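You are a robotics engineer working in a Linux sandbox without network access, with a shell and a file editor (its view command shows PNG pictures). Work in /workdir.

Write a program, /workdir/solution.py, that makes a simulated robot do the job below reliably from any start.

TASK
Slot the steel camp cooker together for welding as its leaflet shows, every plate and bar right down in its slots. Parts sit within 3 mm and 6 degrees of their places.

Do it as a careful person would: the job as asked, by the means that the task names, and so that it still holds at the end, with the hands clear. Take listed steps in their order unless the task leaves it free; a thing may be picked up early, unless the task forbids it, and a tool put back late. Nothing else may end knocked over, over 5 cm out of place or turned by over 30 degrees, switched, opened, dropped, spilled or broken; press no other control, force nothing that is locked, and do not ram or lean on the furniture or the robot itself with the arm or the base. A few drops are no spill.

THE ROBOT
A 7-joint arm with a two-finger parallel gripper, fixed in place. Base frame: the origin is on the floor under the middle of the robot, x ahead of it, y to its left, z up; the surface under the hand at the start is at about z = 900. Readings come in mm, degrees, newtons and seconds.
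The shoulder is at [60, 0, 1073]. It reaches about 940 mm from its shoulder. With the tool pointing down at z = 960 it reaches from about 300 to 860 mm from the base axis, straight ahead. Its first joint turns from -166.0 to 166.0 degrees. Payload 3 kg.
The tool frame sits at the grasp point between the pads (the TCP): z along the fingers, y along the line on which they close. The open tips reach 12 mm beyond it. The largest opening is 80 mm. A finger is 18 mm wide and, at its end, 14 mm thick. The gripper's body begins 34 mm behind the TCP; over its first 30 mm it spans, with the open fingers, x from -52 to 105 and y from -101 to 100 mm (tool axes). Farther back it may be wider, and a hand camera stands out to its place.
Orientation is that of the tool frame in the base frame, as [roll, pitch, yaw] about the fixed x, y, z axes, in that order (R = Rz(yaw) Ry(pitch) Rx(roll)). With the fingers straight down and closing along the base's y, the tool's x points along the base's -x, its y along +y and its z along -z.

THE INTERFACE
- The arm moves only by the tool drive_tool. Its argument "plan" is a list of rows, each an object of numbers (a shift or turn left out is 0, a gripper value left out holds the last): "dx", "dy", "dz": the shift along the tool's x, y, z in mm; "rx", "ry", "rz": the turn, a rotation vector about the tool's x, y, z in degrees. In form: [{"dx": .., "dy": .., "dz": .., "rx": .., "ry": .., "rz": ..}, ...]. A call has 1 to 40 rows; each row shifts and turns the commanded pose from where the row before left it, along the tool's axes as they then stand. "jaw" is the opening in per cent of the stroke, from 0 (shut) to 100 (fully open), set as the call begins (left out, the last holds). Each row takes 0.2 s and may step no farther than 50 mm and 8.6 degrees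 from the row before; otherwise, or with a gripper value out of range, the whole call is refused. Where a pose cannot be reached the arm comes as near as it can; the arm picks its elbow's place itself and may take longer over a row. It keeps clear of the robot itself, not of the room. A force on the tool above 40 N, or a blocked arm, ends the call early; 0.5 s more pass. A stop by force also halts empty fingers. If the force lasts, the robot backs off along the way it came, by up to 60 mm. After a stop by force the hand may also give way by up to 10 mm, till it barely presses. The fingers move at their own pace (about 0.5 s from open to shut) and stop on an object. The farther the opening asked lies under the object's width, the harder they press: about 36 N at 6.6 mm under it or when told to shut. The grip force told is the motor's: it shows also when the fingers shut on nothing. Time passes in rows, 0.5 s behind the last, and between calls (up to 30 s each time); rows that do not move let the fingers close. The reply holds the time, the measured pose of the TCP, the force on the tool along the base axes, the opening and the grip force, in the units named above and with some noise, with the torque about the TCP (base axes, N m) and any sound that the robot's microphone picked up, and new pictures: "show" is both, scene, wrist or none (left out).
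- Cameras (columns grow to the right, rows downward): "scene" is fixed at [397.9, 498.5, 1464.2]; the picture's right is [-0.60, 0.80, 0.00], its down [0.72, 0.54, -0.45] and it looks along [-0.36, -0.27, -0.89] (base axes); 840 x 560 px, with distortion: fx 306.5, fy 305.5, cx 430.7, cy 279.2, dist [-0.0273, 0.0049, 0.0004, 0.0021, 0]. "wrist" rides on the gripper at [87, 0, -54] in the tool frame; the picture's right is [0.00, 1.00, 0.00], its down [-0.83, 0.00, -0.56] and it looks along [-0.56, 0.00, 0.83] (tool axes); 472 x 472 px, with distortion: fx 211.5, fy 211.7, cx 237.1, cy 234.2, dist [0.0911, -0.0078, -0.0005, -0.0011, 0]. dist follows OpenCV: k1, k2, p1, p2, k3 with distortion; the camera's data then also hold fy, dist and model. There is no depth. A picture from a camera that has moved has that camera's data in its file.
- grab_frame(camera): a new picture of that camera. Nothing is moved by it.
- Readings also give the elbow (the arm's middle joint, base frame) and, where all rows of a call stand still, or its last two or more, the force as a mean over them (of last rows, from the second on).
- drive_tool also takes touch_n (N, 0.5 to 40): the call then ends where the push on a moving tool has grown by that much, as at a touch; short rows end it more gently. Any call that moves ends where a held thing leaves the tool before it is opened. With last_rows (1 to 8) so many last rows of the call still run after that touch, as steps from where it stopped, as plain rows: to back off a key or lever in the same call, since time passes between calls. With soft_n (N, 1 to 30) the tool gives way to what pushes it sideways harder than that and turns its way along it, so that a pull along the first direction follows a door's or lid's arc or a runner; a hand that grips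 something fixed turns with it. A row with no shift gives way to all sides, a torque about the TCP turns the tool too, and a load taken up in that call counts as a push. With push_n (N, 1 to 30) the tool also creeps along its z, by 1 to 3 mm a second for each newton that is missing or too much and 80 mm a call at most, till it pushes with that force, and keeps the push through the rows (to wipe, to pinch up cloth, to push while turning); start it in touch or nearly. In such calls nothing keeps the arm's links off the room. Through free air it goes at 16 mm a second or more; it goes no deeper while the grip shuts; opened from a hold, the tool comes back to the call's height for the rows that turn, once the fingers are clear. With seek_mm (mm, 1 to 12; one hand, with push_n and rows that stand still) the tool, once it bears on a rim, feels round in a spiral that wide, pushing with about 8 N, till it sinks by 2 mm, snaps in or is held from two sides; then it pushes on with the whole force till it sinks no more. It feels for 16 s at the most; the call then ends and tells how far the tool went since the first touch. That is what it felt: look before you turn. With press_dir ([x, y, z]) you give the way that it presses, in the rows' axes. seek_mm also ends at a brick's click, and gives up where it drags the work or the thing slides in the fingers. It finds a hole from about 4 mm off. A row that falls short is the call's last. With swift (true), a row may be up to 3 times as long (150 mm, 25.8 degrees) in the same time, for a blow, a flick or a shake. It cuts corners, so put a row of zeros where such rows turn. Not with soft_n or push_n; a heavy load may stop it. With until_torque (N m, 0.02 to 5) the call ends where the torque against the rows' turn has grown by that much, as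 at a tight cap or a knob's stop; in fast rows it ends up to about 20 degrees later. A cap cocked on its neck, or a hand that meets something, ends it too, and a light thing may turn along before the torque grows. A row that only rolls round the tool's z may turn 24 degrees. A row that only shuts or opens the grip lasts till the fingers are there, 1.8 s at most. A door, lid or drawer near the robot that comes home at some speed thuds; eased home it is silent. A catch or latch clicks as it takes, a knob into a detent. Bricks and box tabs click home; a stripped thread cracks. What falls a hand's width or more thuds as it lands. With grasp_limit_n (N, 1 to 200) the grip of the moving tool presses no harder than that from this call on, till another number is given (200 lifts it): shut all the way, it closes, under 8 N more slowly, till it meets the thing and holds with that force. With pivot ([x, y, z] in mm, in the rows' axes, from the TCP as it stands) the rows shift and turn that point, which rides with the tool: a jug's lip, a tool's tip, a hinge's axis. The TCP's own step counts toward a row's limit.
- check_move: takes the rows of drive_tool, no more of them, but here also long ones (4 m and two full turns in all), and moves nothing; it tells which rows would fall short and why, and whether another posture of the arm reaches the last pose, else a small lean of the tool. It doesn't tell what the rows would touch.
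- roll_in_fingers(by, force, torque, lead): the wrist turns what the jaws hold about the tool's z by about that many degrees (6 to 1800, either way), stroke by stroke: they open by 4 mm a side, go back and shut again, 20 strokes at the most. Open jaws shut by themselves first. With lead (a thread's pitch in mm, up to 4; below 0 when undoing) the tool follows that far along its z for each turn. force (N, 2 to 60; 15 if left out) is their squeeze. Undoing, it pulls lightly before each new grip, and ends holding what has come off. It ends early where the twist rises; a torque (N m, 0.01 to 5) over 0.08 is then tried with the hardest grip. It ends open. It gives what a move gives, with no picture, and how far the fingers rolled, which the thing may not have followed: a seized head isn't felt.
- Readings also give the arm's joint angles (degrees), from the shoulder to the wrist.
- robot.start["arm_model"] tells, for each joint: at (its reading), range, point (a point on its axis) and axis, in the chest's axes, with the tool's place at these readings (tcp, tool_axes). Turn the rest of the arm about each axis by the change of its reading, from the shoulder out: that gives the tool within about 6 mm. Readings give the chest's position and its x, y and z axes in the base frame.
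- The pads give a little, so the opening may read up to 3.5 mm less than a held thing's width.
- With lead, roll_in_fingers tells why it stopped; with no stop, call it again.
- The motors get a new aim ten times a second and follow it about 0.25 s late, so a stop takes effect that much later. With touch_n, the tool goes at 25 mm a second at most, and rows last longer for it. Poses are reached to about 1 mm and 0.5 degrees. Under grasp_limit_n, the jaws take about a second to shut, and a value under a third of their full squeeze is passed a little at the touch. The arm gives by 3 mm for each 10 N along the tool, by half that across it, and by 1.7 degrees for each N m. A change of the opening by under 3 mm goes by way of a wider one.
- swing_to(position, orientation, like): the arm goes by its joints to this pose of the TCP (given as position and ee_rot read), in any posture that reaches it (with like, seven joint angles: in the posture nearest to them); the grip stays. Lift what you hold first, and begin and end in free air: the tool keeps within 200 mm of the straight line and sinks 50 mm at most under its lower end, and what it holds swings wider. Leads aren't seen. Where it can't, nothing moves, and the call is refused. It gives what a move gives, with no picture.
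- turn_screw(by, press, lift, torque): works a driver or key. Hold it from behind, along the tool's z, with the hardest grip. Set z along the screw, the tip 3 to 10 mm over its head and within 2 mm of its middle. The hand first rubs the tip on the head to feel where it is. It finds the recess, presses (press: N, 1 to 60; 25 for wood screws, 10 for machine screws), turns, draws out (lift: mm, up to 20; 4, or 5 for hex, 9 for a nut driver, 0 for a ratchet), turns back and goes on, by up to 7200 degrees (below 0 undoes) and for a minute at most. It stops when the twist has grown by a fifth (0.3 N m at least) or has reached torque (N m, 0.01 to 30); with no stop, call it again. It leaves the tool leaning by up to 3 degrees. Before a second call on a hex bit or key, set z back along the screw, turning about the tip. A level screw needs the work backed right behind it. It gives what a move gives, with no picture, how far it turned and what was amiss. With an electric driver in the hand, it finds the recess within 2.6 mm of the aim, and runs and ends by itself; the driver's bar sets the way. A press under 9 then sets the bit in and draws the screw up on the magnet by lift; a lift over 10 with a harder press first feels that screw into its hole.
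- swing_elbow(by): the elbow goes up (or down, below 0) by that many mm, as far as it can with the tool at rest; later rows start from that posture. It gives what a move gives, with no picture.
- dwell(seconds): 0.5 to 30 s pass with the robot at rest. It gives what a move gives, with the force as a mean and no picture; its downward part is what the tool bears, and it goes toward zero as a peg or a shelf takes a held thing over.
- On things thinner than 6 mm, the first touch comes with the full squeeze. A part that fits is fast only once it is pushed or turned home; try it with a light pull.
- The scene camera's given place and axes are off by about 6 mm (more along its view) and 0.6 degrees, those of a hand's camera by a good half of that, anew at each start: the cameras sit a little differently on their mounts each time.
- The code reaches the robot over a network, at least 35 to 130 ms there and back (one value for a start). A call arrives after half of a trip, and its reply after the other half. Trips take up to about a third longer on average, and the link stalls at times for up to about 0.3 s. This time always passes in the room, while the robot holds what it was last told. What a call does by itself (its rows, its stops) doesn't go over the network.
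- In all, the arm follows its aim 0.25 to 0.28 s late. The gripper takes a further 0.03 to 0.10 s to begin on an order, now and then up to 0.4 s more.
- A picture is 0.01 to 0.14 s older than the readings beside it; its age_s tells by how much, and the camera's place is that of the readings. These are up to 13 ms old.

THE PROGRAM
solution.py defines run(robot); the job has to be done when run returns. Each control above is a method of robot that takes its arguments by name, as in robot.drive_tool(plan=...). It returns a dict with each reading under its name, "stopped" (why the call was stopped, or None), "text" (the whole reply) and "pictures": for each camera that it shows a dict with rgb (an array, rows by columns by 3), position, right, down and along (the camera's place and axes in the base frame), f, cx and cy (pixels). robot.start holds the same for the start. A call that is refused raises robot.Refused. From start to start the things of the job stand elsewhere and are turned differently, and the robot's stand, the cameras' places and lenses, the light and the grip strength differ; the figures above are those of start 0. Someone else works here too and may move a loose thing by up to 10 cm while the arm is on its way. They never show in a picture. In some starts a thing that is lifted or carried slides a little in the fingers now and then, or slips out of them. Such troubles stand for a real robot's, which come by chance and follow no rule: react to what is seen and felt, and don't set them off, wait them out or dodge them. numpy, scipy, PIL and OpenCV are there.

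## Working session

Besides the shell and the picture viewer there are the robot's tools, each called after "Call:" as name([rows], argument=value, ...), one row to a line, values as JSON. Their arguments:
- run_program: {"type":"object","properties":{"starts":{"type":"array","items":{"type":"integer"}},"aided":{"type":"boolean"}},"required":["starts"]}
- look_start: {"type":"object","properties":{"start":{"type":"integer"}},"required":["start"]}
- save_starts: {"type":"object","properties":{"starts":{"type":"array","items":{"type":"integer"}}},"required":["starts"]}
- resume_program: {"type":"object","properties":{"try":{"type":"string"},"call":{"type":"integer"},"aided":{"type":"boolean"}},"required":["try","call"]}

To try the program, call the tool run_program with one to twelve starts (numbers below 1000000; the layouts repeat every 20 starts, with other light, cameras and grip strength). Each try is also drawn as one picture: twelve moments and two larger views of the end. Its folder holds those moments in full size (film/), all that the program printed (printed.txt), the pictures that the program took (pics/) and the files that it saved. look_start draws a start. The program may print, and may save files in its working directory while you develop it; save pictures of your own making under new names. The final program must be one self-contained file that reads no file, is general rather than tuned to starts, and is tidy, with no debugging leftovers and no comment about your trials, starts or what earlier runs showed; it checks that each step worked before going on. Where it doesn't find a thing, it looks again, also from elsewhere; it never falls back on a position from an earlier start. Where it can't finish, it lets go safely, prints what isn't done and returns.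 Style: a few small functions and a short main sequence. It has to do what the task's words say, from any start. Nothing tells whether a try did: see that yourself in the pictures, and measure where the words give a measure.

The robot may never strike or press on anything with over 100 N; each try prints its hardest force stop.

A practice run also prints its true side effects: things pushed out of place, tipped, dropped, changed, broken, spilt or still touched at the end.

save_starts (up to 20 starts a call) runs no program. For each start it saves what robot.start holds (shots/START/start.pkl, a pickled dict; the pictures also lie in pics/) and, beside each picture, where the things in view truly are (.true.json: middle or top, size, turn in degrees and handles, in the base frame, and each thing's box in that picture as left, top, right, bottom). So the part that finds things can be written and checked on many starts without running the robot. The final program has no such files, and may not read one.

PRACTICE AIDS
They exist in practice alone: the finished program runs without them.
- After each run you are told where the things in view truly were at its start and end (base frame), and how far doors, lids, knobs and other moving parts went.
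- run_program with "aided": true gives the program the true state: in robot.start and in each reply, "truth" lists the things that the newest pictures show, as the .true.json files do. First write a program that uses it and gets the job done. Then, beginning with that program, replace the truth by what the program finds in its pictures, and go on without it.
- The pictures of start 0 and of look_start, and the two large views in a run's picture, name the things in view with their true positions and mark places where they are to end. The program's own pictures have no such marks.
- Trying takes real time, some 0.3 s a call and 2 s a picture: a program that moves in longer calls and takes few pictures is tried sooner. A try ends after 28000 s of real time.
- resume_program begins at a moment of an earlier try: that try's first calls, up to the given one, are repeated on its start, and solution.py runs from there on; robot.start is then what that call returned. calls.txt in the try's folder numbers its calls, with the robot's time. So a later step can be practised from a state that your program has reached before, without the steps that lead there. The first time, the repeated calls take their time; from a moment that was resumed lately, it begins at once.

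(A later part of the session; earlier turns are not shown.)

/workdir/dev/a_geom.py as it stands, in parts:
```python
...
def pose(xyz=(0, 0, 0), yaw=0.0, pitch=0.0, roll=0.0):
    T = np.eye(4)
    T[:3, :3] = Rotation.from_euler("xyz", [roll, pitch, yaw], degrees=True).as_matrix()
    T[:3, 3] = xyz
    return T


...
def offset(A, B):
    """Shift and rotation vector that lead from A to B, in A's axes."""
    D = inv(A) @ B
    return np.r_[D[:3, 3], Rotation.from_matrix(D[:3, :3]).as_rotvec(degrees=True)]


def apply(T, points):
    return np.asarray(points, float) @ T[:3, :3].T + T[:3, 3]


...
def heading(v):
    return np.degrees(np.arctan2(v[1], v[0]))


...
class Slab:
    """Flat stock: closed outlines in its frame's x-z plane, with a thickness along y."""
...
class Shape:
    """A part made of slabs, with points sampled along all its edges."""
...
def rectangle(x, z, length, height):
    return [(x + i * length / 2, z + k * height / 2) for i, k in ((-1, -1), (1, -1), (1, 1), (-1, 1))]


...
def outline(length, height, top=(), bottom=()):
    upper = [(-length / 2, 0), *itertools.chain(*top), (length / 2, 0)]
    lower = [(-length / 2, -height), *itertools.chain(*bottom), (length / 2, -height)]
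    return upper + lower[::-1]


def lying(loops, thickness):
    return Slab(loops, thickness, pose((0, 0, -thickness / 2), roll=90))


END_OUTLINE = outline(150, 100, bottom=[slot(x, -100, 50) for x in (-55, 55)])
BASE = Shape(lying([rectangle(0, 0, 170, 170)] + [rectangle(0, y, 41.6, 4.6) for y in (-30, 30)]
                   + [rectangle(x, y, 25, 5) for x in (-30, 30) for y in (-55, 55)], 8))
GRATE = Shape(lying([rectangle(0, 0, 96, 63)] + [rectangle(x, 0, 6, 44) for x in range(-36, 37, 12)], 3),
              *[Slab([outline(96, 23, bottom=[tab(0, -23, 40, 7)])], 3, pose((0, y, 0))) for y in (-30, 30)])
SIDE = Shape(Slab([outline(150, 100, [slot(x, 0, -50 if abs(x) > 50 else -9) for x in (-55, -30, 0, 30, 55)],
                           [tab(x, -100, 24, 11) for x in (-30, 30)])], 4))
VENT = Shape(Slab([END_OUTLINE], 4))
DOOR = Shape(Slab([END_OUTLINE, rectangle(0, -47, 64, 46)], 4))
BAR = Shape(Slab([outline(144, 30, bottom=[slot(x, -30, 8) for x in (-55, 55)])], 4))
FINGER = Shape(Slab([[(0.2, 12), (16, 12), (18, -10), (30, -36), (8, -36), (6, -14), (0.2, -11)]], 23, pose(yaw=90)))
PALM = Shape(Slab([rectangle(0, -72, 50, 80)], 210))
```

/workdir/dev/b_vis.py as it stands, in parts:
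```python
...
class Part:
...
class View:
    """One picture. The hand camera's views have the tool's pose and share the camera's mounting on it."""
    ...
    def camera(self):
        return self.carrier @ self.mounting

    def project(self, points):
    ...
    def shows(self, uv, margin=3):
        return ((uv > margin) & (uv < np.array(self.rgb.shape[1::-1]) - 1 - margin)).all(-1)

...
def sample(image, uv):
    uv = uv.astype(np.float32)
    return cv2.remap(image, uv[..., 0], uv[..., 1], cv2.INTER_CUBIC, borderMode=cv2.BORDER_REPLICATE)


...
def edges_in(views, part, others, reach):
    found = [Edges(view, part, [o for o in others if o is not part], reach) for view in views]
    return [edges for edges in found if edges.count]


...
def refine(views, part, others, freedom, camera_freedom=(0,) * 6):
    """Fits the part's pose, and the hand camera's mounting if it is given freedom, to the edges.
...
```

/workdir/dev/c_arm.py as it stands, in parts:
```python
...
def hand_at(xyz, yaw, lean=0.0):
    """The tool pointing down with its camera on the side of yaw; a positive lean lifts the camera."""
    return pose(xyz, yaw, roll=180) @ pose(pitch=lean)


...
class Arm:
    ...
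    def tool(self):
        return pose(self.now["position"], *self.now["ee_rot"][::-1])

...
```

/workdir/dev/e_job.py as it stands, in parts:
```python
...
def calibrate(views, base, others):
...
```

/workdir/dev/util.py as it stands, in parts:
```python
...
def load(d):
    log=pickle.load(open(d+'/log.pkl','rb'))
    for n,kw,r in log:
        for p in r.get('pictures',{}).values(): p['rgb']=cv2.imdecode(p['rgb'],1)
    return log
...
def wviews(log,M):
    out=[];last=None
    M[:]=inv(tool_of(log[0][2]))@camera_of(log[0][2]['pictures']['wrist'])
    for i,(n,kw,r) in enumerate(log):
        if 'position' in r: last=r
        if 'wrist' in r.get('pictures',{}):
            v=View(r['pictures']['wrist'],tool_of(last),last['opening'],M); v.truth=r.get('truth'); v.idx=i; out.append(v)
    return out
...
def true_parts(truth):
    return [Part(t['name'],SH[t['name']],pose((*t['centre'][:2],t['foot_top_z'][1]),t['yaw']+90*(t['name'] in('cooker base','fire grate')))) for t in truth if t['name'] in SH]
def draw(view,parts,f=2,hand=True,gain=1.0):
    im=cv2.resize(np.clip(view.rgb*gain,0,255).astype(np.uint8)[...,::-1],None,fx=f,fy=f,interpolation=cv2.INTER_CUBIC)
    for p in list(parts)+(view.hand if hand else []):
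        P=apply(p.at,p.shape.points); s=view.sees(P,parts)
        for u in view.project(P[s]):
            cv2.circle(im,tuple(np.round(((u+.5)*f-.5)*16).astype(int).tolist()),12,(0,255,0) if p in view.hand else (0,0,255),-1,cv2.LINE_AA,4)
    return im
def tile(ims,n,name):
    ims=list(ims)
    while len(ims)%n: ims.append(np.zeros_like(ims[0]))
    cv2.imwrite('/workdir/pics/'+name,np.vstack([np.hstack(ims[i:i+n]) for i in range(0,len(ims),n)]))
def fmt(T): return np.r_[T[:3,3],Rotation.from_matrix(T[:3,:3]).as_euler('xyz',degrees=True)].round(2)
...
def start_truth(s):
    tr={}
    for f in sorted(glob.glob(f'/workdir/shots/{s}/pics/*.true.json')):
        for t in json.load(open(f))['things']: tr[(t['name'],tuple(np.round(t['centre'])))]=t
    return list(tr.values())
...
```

View /workdir/pics/o.png

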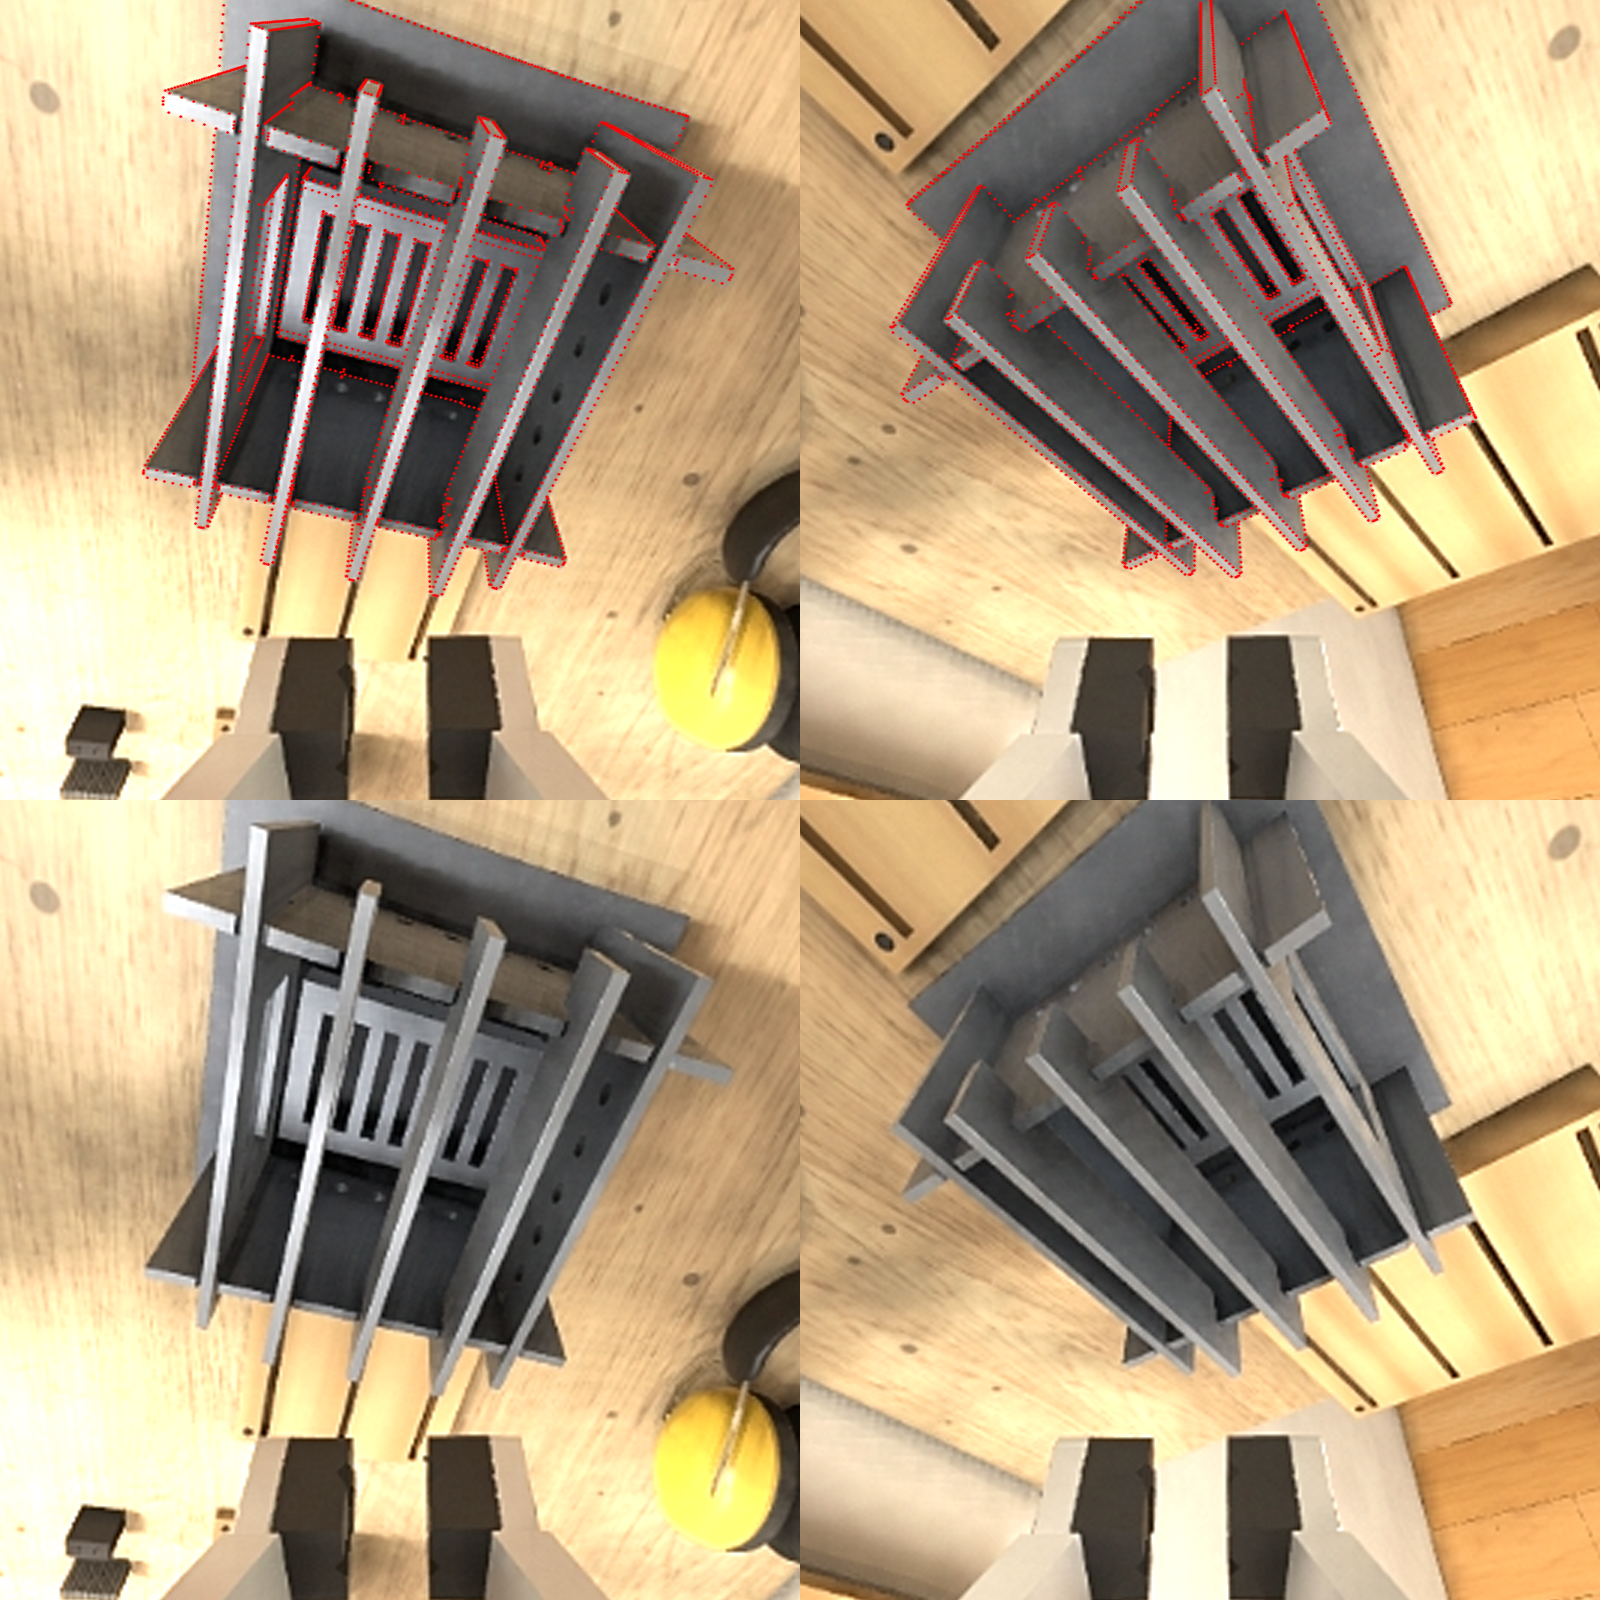

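```bash
cd /workdir/dev; cat > t11.py <<'E'
from util import *
log=load('/workdir/runs/007_start3'); M=np.eye(4); V=wviews(log,M); P=true_parts(V[1].truth); b=P[0]
M[:],b.at=pickle.load(open('/tmp/m3.pkl','rb'))
def face(v,T,half=2,g=1.5):
    side=np.sign(apply(inv(T),v.camera[:3,3])[1])
    x,z=np.meshgrid(np.arange(-100,100,.25),np.arange(10,-115,-.25))
    im=np.clip(sample(v.rgb,v.project(apply(T,np.stack([x,0*x+side*half,z],-1))))*g,0,255).astype(np.uint8)[...,::-1].copy()
    for X in range(-100,100,10):
        for Z in range(0,-115,-10): cv2.circle(im,((X+100)*4,(10-Z)*4),2 if X%50==0 and Z%50==0 else 1,(0,0,255),-1)
    return im
I={v.idx:v for v in V}
door=[p for p in P if p.shape is DOOR][0]; bar=P[6]
for p in P[1:]: refine(V[1:8],p,P,(2,2,.3,.1,.1,1))
tile([face(I[79],door.at),face(I[101],door.at),face(I[168],b.at@pose((0,55,100))),face(I[168],b.at@pose((0,-55,100))),face(I[43],b.at,85),face(I[20],bar.at)],2,'o.png')
E
python t11.py
```

```text
(no output)
```

View /workdir/pics/o.png

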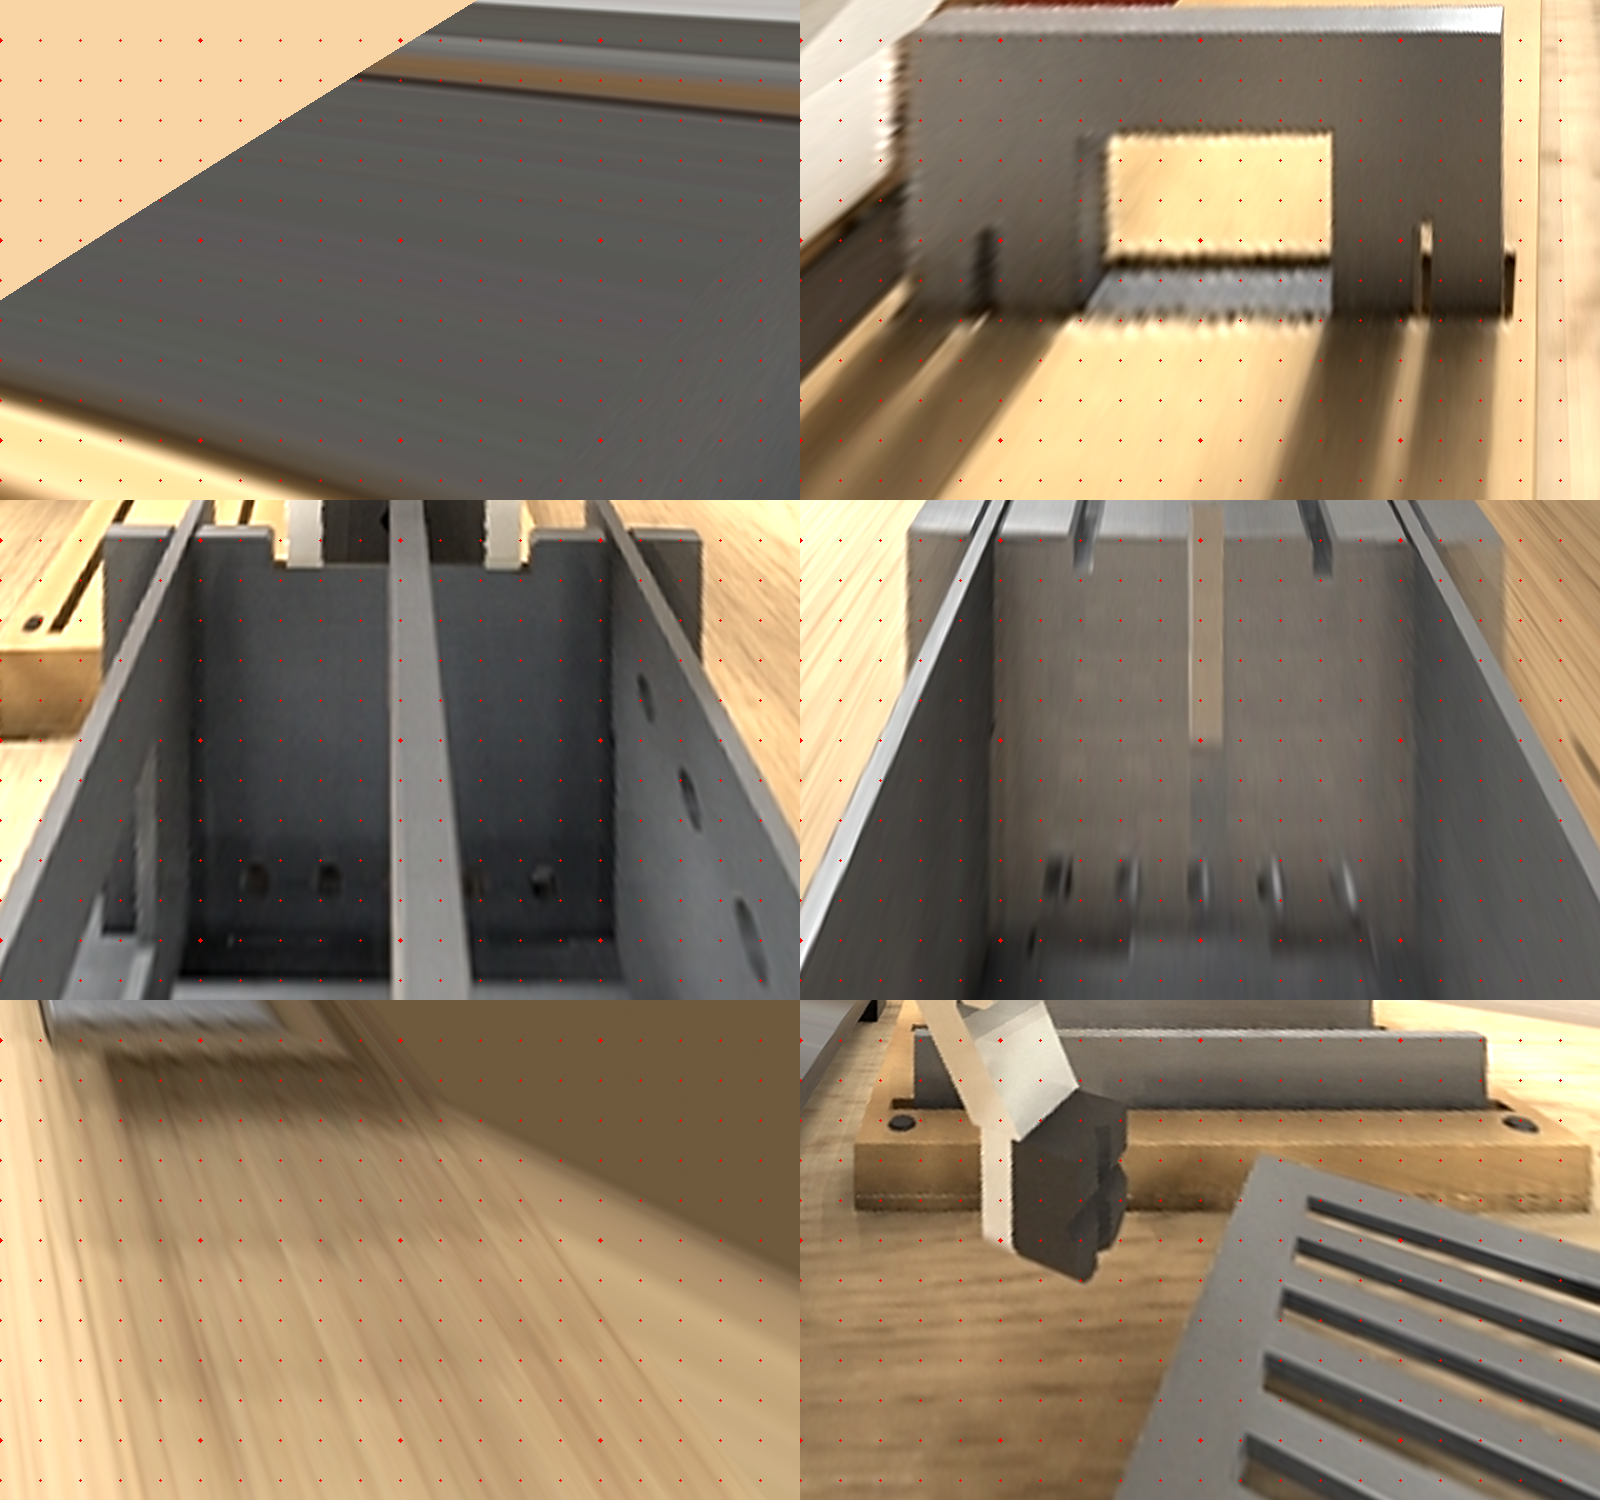

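```bash
cd /workdir/dev; cat > t12.py <<'E'
from util import *
import util
util.note=lambda *a:None
def merit(vs,p,P):
    t=0
    for e in edges_in(vs,p,P,1): c=e.contrast[:,2]; t+=(c/(c+.5)).sum()
    return round(float(t))
for d in ('007_start3','006_start0','006_start15'):
    log=load('/workdir/runs/'+d); M=np.eye(4); V=wviews(log,M); P=true_parts(V[1].truth); b=P[0]
    vs=V[1:8] if '007' in d else V[1:]
    calibrate(vs,b,P[1:])
    out=[]
    for t in (3,4,5,6,7,8,10,12):
        b.shape=Shape(lying([rectangle(0, 0, 170, 170)] + [rectangle(0, y, 41.6, 4.6) for y in (-30, 30)]+ [rectangle(x, y, 25, 5) for x in (-30, 30) for y in (-55, 55)], t))
        s=b.shape; k=(abs(s.points[:,2]+t)<.01)&(abs(s.points[:,:2]).max(1)>84); s.points,s.along,s.ids=s.points[k],s.along[k],s.ids[k]
        es=edges_in(V[1:16],b,P,1); out.append((t,round(np.mean(np.hstack([e.contrast[:,2] for e in es])),2).item()))
    print(out); b.shape=BASE
    door=[p for p in P if p.shape is DOOR][0]
    door.shape=VENT; refine(vs,door,P,(2,2,1,.1,.1,1)); print(fmt(door.at))
    print([(top,merit(vs,Part('d',Shape(Slab([END_OUTLINE,[(-32,-top),(32,-top),(32,-72),(-32,-72)]],4)),door.at),[p for p in P if p is not door])) for top in range(22,30)])
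    print([(bot,merit(vs,Part('d',Shape(Slab([END_OUTLINE,[(-32,-25),(32,-25),(32,-bot),(-32,-bot)]],4)),door.at),[p for p in P if p is not door])) for bot in range(68,86,2)])
E
python t12.py
```

```text
[(3, 0.7400000095367432), (4, 0.7200000286102295), (5, 0.7400000095367432), (6, 0.8199999928474426), (7, 0.8700000047683716), (8, 0.8299999833106995), (10, 0.7300000190734863), (12, 0.7099999785423279)]
[ 281.08  564.13 1004.21    0.03    0.    -45.12]
[(22, 1205), (23, 1202), (24, 1205), (25, 1201), (26, 1201), (27, 1203), (28, 1197), (29, 1195)]
[(68, 1166), (70, 1191), (72, 1201), (74, 1203), (76, 1190), (78, 1191), (80, 1211), (82, 1209), (84, 1211)]
[(3, 1.0700000524520874), (4, 1.1200000047683716), (5, 1.149999976158142), (6, 1.159999966621399), (7, 1.149999976158142), (8, 1.1200000047683716), (10, 1.0299999713897705), (12, 0.9399999976158142)]
[ 280.53  492.63 1003.56    0.12    0.    -44.9 ]
[(22, 2186), (23, 2183), (24, 2189), (25, 2187), (26, 2188), (27, 2187), (28, 2173), (29, 2170)]
[(68, 2150), (70, 2181), (72, 2187), (74, 2193), (76, 2188), (78, 2196), (80, 2210), (82, 2209), (84, 2217)]
[(3, 0.6899999976158142), (4, 0.7200000286102295), (5, 0.7400000095367432), (6, 0.75), (7, 0.75), (8, 0.75), (10, 0.7200000286102295), (12, 0.6700000166893005)]
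[ 386.98  598.82 1003.26    0.07    0.02  -45.06]
[(22, 1928), (23, 1924), (24, 1928), (25, 1921), (26, 1923), (27, 1925), (28, 1914), (29, 1914)]
[(68, 1895), (70, 1919), (72, 1921), (74, 1927), (76, 1935), (78, 1935), (80, 1944), (82, 1936), (84, 1938)]
```

```bash
cd /workdir/dev; sed -i 's/for y in (-55, 55)\], 8))/for y in (-55, 55)], 6))/; s/rectangle(0, -47, 64, 46)/rectangle(0, -50, 64, 50)/; s/else -9) for x/else -8) for x/; s/slot(x, -30, 8)/slot(x, -30, 9)/' a_geom.py
cat > d_find.py <<'E'


# ---------------------------------------------------------------- finding the parts

CELL = 2.0


def edge_map(views, points):
    """The views' mean edge strength on a level grid of points, as a vector at twice the edge's angle."""
    total, count = np.zeros((*points.shape[:2], 2), np.float32), np.zeros(points.shape[:2], np.float32)
    for view in views:
        uv = view.project(points)
        image = sample(view.light ** 0.3, uv)
        gx, gy = cv2.Sobel(image, -1, 1, 0), cv2.Sobel(image, -1, 0, 1)
        edge = np.dstack([(gy * gy - gx * gx).sum(2), -2 * (gx * gy).sum(2)])
        shown = view.shows(uv)
        total += edge * (shown / (norm(edge, axis=2) + 0.25))[..., None]
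        count += shown
    return total / np.maximum(count, 0.6 * len(views))[..., None]


def likely_places(views, shape, top, centre, radius, count):
    """The upright poses within radius of centre, best first, where the views show the shape's top outline."""
    ticks = np.arange(-radius - 80, radius + 80, CELL)
    points = np.dstack(np.meshgrid(centre[0] + ticks, centre[1] + ticks, [top]))
    edges = edge_map(views, points)
    on_top = shape.points[:, 2] > -0.01
    best, yaws = np.zeros((2, *points.shape[:2]))
    for yaw in range(0, 180, 3):
        outline_at = np.round(apply(pose(yaw=yaw), shape.points[on_top]) / CELL).astype(int)
        angle = np.radians(2 * (yaw + heading(shape.along[on_top].T)))
        half = abs(outline_at).max()
        kernel = np.zeros((2, 2 * half + 1, 2 * half + 1), np.float32)
        kernel[:, half + outline_at[:, 1], half + outline_at[:, 0]] = np.cos(angle), np.sin(angle)
        score = sum(cv2.filter2D(edges[..., i], -1, kernel[i], borderType=cv2.BORDER_CONSTANT) for i in (0, 1))
        yaws[score > best] = yaw
        best = np.maximum(best, score)
    for _ in range(count):
        peak = np.unravel_index(best.argmax(), best.shape)
        SCORES.append(best[peak] / on_top.sum())  #DBG
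        yield pose(points[peak], yaws[peak])
        x, y, _ = np.moveaxis(apply(inv(pose(points[peak], yaws[peak])), points), 2, 0)
        best[(abs(x) < shape.length) & (abs(y) < shape.width / 2 + 6)] = 0
SCORES = []  #DBG
E
cat > t13.py <<'E'
from util import *
import util
util.note=lambda *a:None
for s in range(20):
    st=pickle.load(open(f'/workdir/shots/{s}/start.pkl','rb')); P=true_parts(start_truth(s))
    out=[]
    for cam in ('scene','wrist'):
        v=View(st['pictures'][cam]); t=time.time(); SCORES.clear()
        c=list(likely_places([v],BASE,926,(350,100),600,3))
        out.append([(int(norm((T-P[0].at)[:3,3])),int((heading(T[:3,0])-heading(P[0].at[:3,0])+90)%180-90),round(float(q),2)) for T,q in zip(c,SCORES)])
    print(s,out,round(time.time()-t,1))
E
python t13.py
cat > t14.py <<'E'
from util import *
import util
util.note=lambda *a:None
for d in sorted(glob.glob('/workdir/runs/006_*')):
    log=load(d); M=np.eye(4); V=wviews(log,M); P=true_parts(V[1].truth); b=P[0]
    vs=[V[i] for i in (1,2,3,10,11,7,6)]
    calibrate(vs,b,P[1:]); print(d)
    for shape,top,k in ((GRATE,930,3),(SIDE,1015,5),(VENT,1004,5),(BAR,934,8)):
        SCORES.clear(); t=time.time()
        c=list(likely_places(vs,shape,top,b.at[:2,3],450,k))
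        print('  ',[(int(min(norm((T-p.at)[:3,3]) for p in P if abs(p.at[2,3]-top)<2)),round(float(q),2)) for T,q in zip(c,SCORES)],round(time.time()-t,1))
E
python t14.py
```

```text
0 [[(6, 1, 0.57), (191, -83, 0.32), (205, -83, 0.3)], [(8, 1, 0.5), (237, -83, 0.28), (191, -83, 0.28)]] 5.1
1 [[(2, 1, 0.47), (200, -8, 0.23), (223, -8, 0.23)], [(2, 1, 0.51), (429, 37, 0.21), (207, -8, 0.21)]] 4.5
2 [[(4, -1, 0.59), (194, 2, 0.32), (204, 2, 0.3)], [(2, -1, 0.44), (232, 2, 0.23), (213, 2, 0.22)]] 4.7
3 [[(4, -1, 0.65), (182, -88, 0.34), (220, -88, 0.31)], [(6, -1, 0.52), (221, -88, 0.31), (239, -88, 0.3)]] 5.1
4 [[(12, 0, 0.45), (306, -6, 0.3), (203, -6, 0.28)], [(769, -6, 0.19), (617, -9, 0.19), (214, -6, 0.19)]] 4.5
5 [[(6, 0, 0.4), (211, -9, 0.3), (280, -9, 0.28)], [(2, 0, 0.29), (298, -9, 0.21), (235, 81, 0.2)]] 4.4
6 [[(12, 1, 0.54), (205, 85, 0.35), (284, 85, 0.27)], [(2, 1, 0.37), (272, 85, 0.29), (188, 85, 0.23)]] 5.2
7 [[(11, 1, 0.61), (573, -83, 0.3), (192, -83, 0.3)], [(1, 1, 0.49), (198, -83, 0.28), (811, -83, 0.21)]] 5.3
8 [[(2, 1, 0.6), (191, 4, 0.33), (169, -86, 0.27)], [(302, 4, 0.27), (629, 49, 0.26), (14, 1, 0.22)]] 4.9
9 [[(8, -2, 0.55), (210, -83, 0.31), (388, -38, 0.29)], [(3, -2, 0.5), (186, -83, 0.23), (397, -83, 0.21)]] 5.3
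10 [[(4, 1, 0.66), (202, 82, 0.33), (230, 82, 0.28)], [(5, -2, 0.44), (210, 82, 0.29), (238, 82, 0.27)]] 5.6
11 [[(12, 2, 0.51), (677, -79, 0.29), (382, 10, 0.28)], [(5, -1, 0.35), (241, 10, 0.23), (185, 10, 0.2)]] 4.9
12 [[(5, 0, 0.55), (238, -90, 0.3), (205, -90, 0.27)], [(3, 0, 0.48), (555, -90, 0.27), (718, 87, 0.26)]] 5.4
13 [[(7, -1, 0.53), (198, 83, 0.3), (674, -10, 0.3)], [(2, -1, 0.33), (196, 83, 0.31), (254, 83, 0.23)]] 5.1
14 [[(9, 0, 0.63), (244, 87, 0.33), (178, 87, 0.31)], [(3, 0, 0.46), (249, 87, 0.27), (231, 87, 0.21)]] 5.3
15 [[(10, 0, 0.54), (279, -84, 0.29), (800, -42, 0.26)], [(586, -39, 0.24), (374, -84, 0.24), (284, -75, 0.23)]] 4.3
16 [[(6, 1, 0.52), (715, -89, 0.32), (211, -89, 0.3)], [(4, 1, 0.62), (219, -89, 0.29), (195, -89, 0.26)]] 4.8
17 [[(16, -1, 0.53), (217, 89, 0.29), (717, 89, 0.24)], [(4, -1, 0.22), (580, 89, 0.21), (744, -1, 0.2)]] 4.5
18 [[(5, 1, 0.48), (256, -80, 0.31), (209, -80, 0.28)], [(267, -80, 0.29), (5, 1, 0.28), (462, -35, 0.24)]] 5.6
19 [[(6, -1, 0.5), (197, -88, 0.32), (217, -88, 0.29)], [(1, -1, 0.62), (202, -88, 0.27), (602, -79, 0.22)]] 5.5
/workdir/runs/006_start0
   [(1, 0.46), (168, 0.15), (367, 0.12)] 3.7
   [(0, 0.34), (1, 0.33), (329, 0.22), (61, 0.21), (341, 0.21)] 2.9
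   [(0, 0.48), (0, 0.4), (333, 0.38), (346, 0.32), (64, 0.29)] 2.9
   [(1, 0.63), (0, 0.63), (304, 0.52), (1, 0.49), (10, 0.43), (382, 0.41), (17, 0.4), (383, 0.38)] 3.0
/workdir/runs/006_start1
   [(2, 0.29), (216, 0.11), (486, 0.11)] 2.6
   [(0, 0.25), (0, 0.24), (327, 0.14), (437, 0.14), (248, 0.14)] 2.3
   [(0, 0.27), (353, 0.26), (113, 0.26), (334, 0.24), (290, 0.24)] 2.3
   [(306, 0.47), (6, 0.47), (1, 0.41), (7, 0.4), (390, 0.34), (14, 0.33), (394, 0.32), (389, 0.32)] 2.5
/workdir/runs/006_start10
   [(2, 0.38), (219, 0.13), (449, 0.12)] 3.8
   [(1, 0.26), (0, 0.25), (354, 0.17), (62, 0.15), (324, 0.15)] 2.9
   [(0, 0.31), (0, 0.28), (344, 0.27), (119, 0.26), (578, 0.25)] 3.2
   [(2, 0.52), (4, 0.5), (1, 0.43), (305, 0.42), (13, 0.4), (394, 0.4), (385, 0.38), (16, 0.38)] 3.2
/workdir/runs/006_start11
   [(1, 0.34), (439, 0.13), (217, 0.12)] 3.4
   [(0, 0.36), (0, 0.3), (58, 0.19), (334, 0.18), (339, 0.15)] 2.5
   [(0, 0.4), (121, 0.37), (343, 0.27), (356, 0.26), (131, 0.25)] 2.5
   [(1, 0.51), (305, 0.5), (2, 0.48), (1, 0.47), (314, 0.45), (384, 0.45), (397, 0.4), (386, 0.36)] 2.9
/workdir/runs/006_start13
   [(0, 0.24), (206, 0.13), (265, 0.1)] 3.4
   [(0, 0.27), (0, 0.25), (62, 0.19), (349, 0.18), (342, 0.16)] 2.7
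   [(1, 0.31), (119, 0.3), (405, 0.27), (58, 0.26), (348, 0.26)] 2.5
   [(0, 0.52), (0, 0.51), (0, 0.45), (13, 0.42), (384, 0.38), (8, 0.37), (395, 0.36), (12, 0.35)] 2.5
/workdir/runs/006_start15
   [(2, 0.19), (238, 0.13), (501, 0.11)] 3.5
   [(0, 0.33), (2, 0.3), (328, 0.19), (64, 0.19), (359, 0.18)] 2.6
   [(1, 0.45), (352, 0.33), (350, 0.33), (1, 0.31), (126, 0.29)] 3.2
   [(1, 0.62), (1, 0.53), (306, 0.48), (8, 0.45), (0, 0.44), (315, 0.44), (390, 0.44), (6, 0.37)] 3.9
/workdir/runs/006_start17
   [(0, 0.39), (181, 0.13), (262, 0.12)] 2.7
   [(1, 0.35), (1, 0.29), (55, 0.17), (336, 0.16), (525, 0.14)] 3.1
   [(1, 0.4), (120, 0.34), (53, 0.31), (343, 0.27), (1, 0.25)] 3.1
   [(1, 0.49), (305, 0.48), (0, 0.47), (1, 0.45), (383, 0.42), (385, 0.38), (11, 0.38), (392, 0.37)] 2.4
/workdir/runs/006_start19
   [(1, 0.47), (156, 0.12), (252, 0.12)] 3.4
   [(0, 0.39), (0, 0.34), (57, 0.21), (363, 0.16), (203, 0.15)] 2.9
   [(1, 0.45), (124, 0.33), (55, 0.31), (357, 0.31), (0, 0.25)] 3.3
   [(0, 0.58), (1, 0.52), (305, 0.52), (1, 0.49), (395, 0.47), (385, 0.4), (9, 0.37), (10, 0.37)] 2.4
/workdir/runs/006_start6
   [(0, 0.26), (217, 0.15), (479, 0.11)] 3.6
   [(0, 0.39), (0, 0.34), (326, 0.19), (62, 0.18), (330, 0.17)] 3.1
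   [(0, 0.4), (0, 0.36), (124, 0.35), (355, 0.29), (14, 0.28)] 3.0
   [(0, 0.63), (1, 0.51), (0, 0.48), (15, 0.47), (305, 0.47), (390, 0.41), (11, 0.39), (101, 0.35)] 3.0
/workdir/runs/006_start8
   [(0, 0.55), (217, 0.16), (194, 0.11)] 3.5
   [(0, 0.36), (1, 0.34), (56, 0.19), (328, 0.18), (363, 0.18)] 3.2
   [(0, 0.44), (1, 0.39), (126, 0.34), (352, 0.3), (352, 0.29)] 2.7
   [(1, 0.62), (0, 0.57), (306, 0.52), (17, 0.47), (5, 0.45), (385, 0.45), (204, 0.42), (385, 0.38)] 2.9
```

```bash
cd /workdir/dev; sed -i 's/rectangle(0, -72, 50, 80)\], 210/rectangle(0, -70, 50, 70)], 210/' a_geom.py; cat > t15.py <<'E'
from util import *
log=load('/workdir/runs/007_start3'); M=np.eye(4); V=wviews(log,M); P=true_parts(V[1].truth); b=P[0]
M[:],b.at=pickle.load(open('/tmp/m3.pkl','rb'))
I={v.idx:v for v in V}
ims=[]
for i,shape,d in [(25,GRATE,8),(31,GRATE,8),(36,GRATE,8),(50,SIDE,14),(56,SIDE,14),(65,SIDE,14),(79,SIDE,14),(85,SIDE,14),(94,SIDE,14),(108,VENT,14),(114,VENT,14),(124,VENT,14),(138,DOOR,14),(144,DOOR,14),(168,BAR,4),(174,BAR,4),(194,BAR,4),(200,BAR,4)]:
    v=I[i]; E=true_parts(v.truth); E[0].at=b.at
    p=min([q for q in E if q.shape is shape],key=lambda q:norm((q.at-v.tool)[:3,3]))
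    T0=v.tool@inv(hand_at((0,0,-d),0)); p.at=T0
    a=refine([v],p,E,(3,1,3,1,3,1)); a2=refine([v],E[0],E,(2,2,0,0,0,1))
    print(i,p.name,offset(T0,p.at),round(a,2),'base',offset(b.at,E[0].at)[[0,1,5]],round(a2,2))
    if i in (31,56,85,114,144,200): ims.append(draw(v,E,2,True,1.3)[:,170:770])
tile(ims,3,'o.png')
E
python t15.py
```

```text
Traceback (most recent call last):
  File "/workdir/dev/t15.py", line 8, in <module>
    p=min([q for q in E if q.shape is shape],key=lambda q:norm((q.at-v.tool)[:3,3]))
  File "/workdir/dev/t15.py", line 8, in <lambda>
    p=min([q for q in E if q.shape is shape],key=lambda q:norm((q.at-v.tool)[:3,3]))
                                                                     ^^^^^^
AttributeError: 'View' object has no attribute 'tool'
```

View /workdir/pics/o.png

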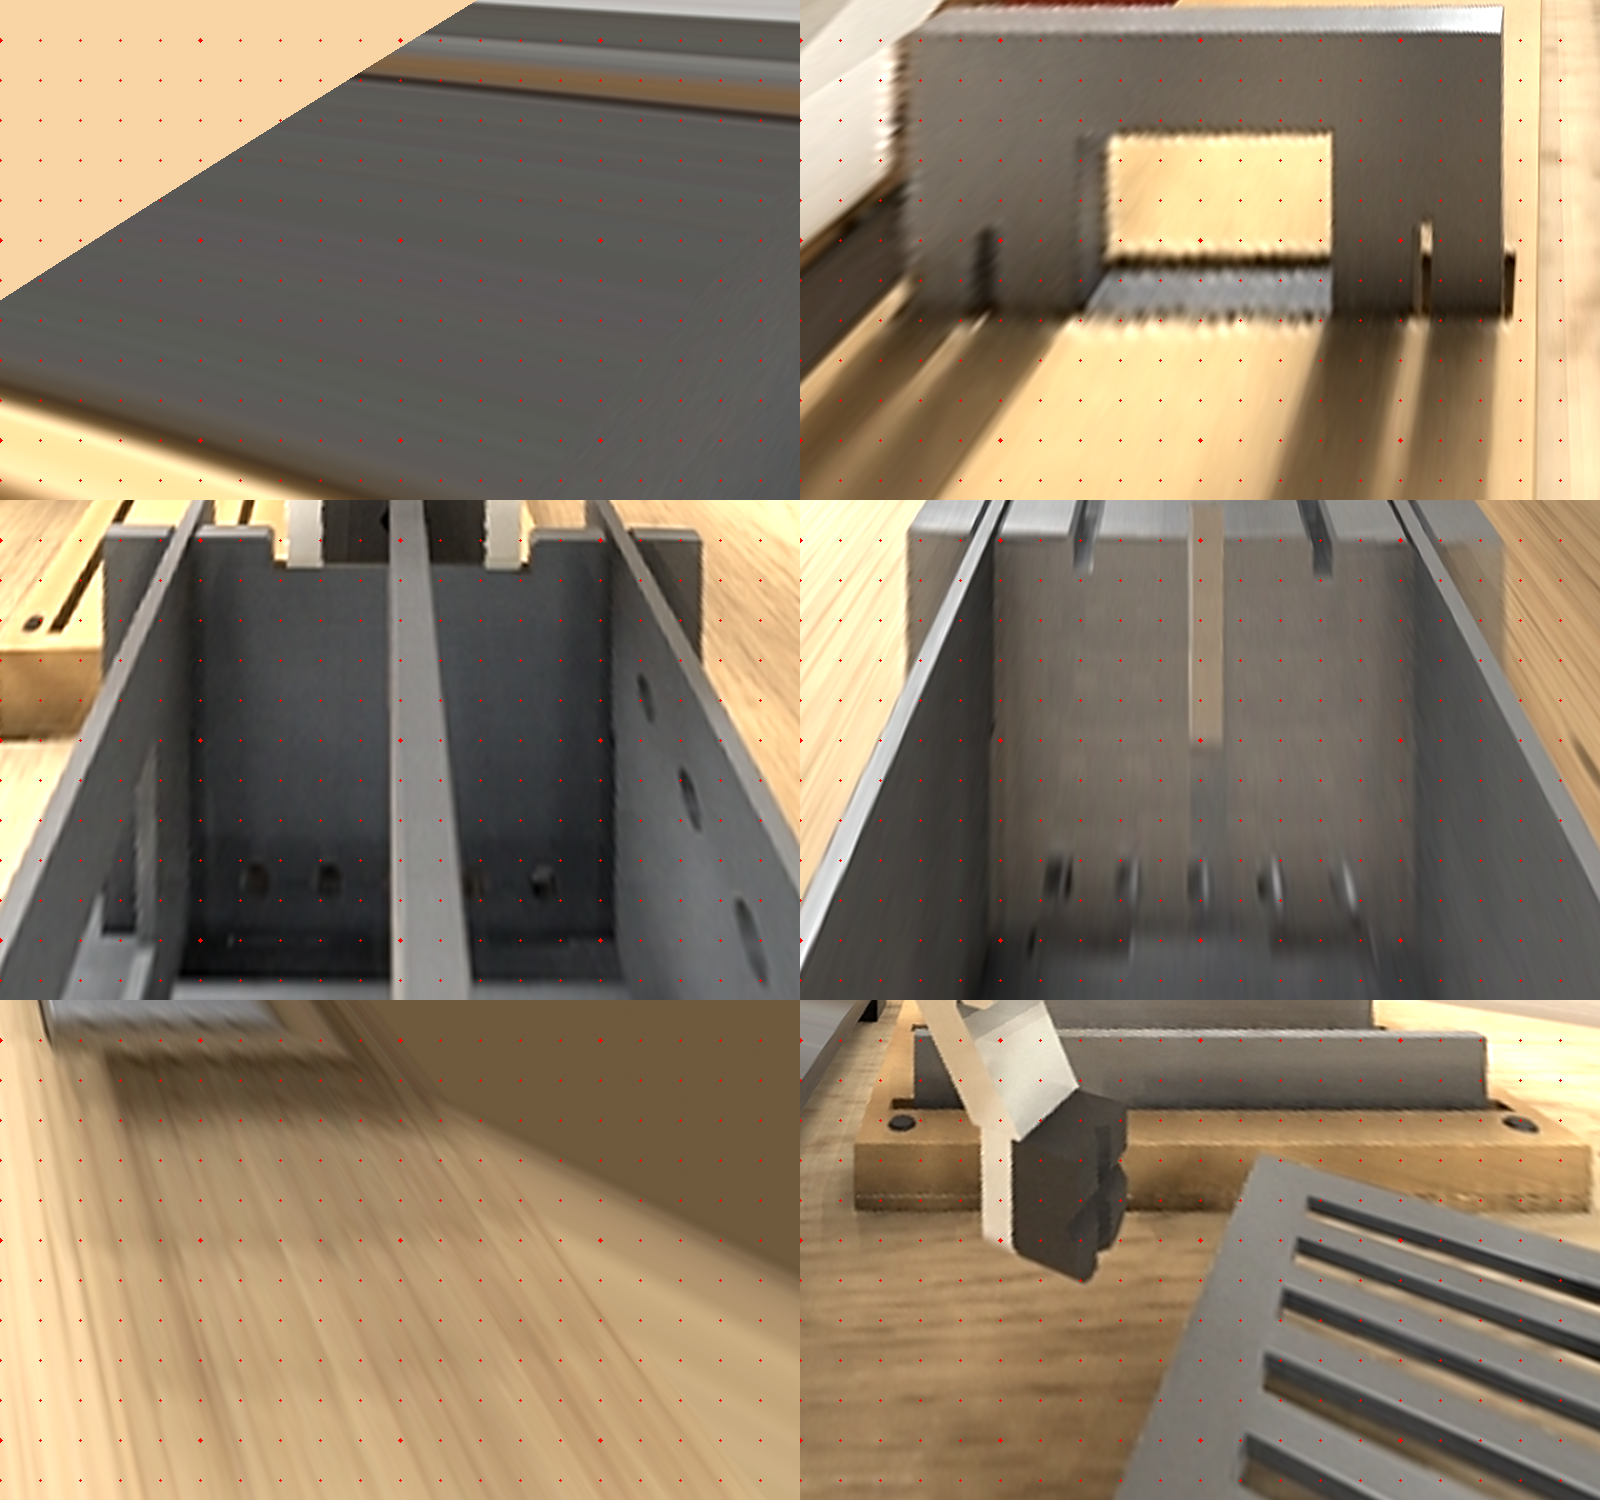

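```bash
cd /workdir/dev; sed -i 's/v\.tool/v.carrier/g' t15.py; python t15.py
```

```text
25 fire grate [ 0.74  0.09  0.76  0.05  0.11 -0.11] 0.69 base [ 0.25 -0.02  0.06] 0.65
31 fire grate [ 0.74  0.08  0.73  0.05  0.17 -0.02] 0.64 base [0.2  0.38 0.18] 0.59
36 fire grate [ 0.73  0.09  0.76 -0.05  0.04 -0.03] 0.68 base [0.23 0.47 0.09] 0.59
50 side plate [-1.08  0.23 -0.03 -0.11 -0.33 -0.21] 0.79 base [-0.01  0.15 -0.05] 0.91
56 side plate [-1.07  0.21  0.13 -0.1  -0.31 -0.21] 0.79 base [-0.13  0.03  0.05] 0.91
65 side plate [-1.06  0.21 -0.06 -0.08 -0.43 -0.21] 0.75 base [ 0.28 -0.13 -0.07] 0.86
79 side plate [-0.56  0.13  0.79 -0.05  0.16 -0.17] 0.92 base [ 0.27  0.29 -0.13] 0.88
85 side plate [-0.56  0.13  0.79 -0.05  0.13 -0.18] 0.9 base [ 0.39  0.03 -0.11] 0.85
94 side plate [-0.63  0.13  0.81 -0.05 -0.07 -0.17] 0.84 base [ 0.22  0.05 -0.1 ] 0.79
108 vent plate [ 0.09  0.12  1.32 -0.14  0.21 -0.17] 0.85 base [-0.53  0.16  0.04] 0.81
114 vent plate [ 0.07  0.12  1.27 -0.12  0.21 -0.17] 0.91 base [-0.56 -0.28 -0.13] 0.77
124 vent plate [ 0.18 -0.03  2.25  0.04  0.78 -0.09] 0.9 base [-0.22 -0.11 -0.04] 0.86
138 door plate [-2.11  0.2   0.93 -0.17  0.26 -0.18] 0.86 base [-0.07 -0.46  0.02] 0.78
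144 door plate [-2.3   0.24  0.58 -0.16  0.12 -0.22] 0.87 base [-0.11 -0.46  0.11] 0.81
168 pot bar [-0.68  0.1   1.57  0.13  0.58 -0.21] 0.87 base [-0.2  -0.19  0.1 ] 0.79
174 pot bar [-0.53  0.11  1.49  0.17 -1.47 -0.37] 0.88 base [-0.13 -0.2   0.12] 0.81
194 pot bar [ 0.22  0.1   1.36 -0.05 -0.41 -0.33] 0.74 base [-0.44 -0.58  0.13] 0.83
200 pot bar [ 0.34  0.07  1.53  0.48 -1.15 -0.4 ] 0.75 base [-0.49  0.08  0.22] 0.8
```

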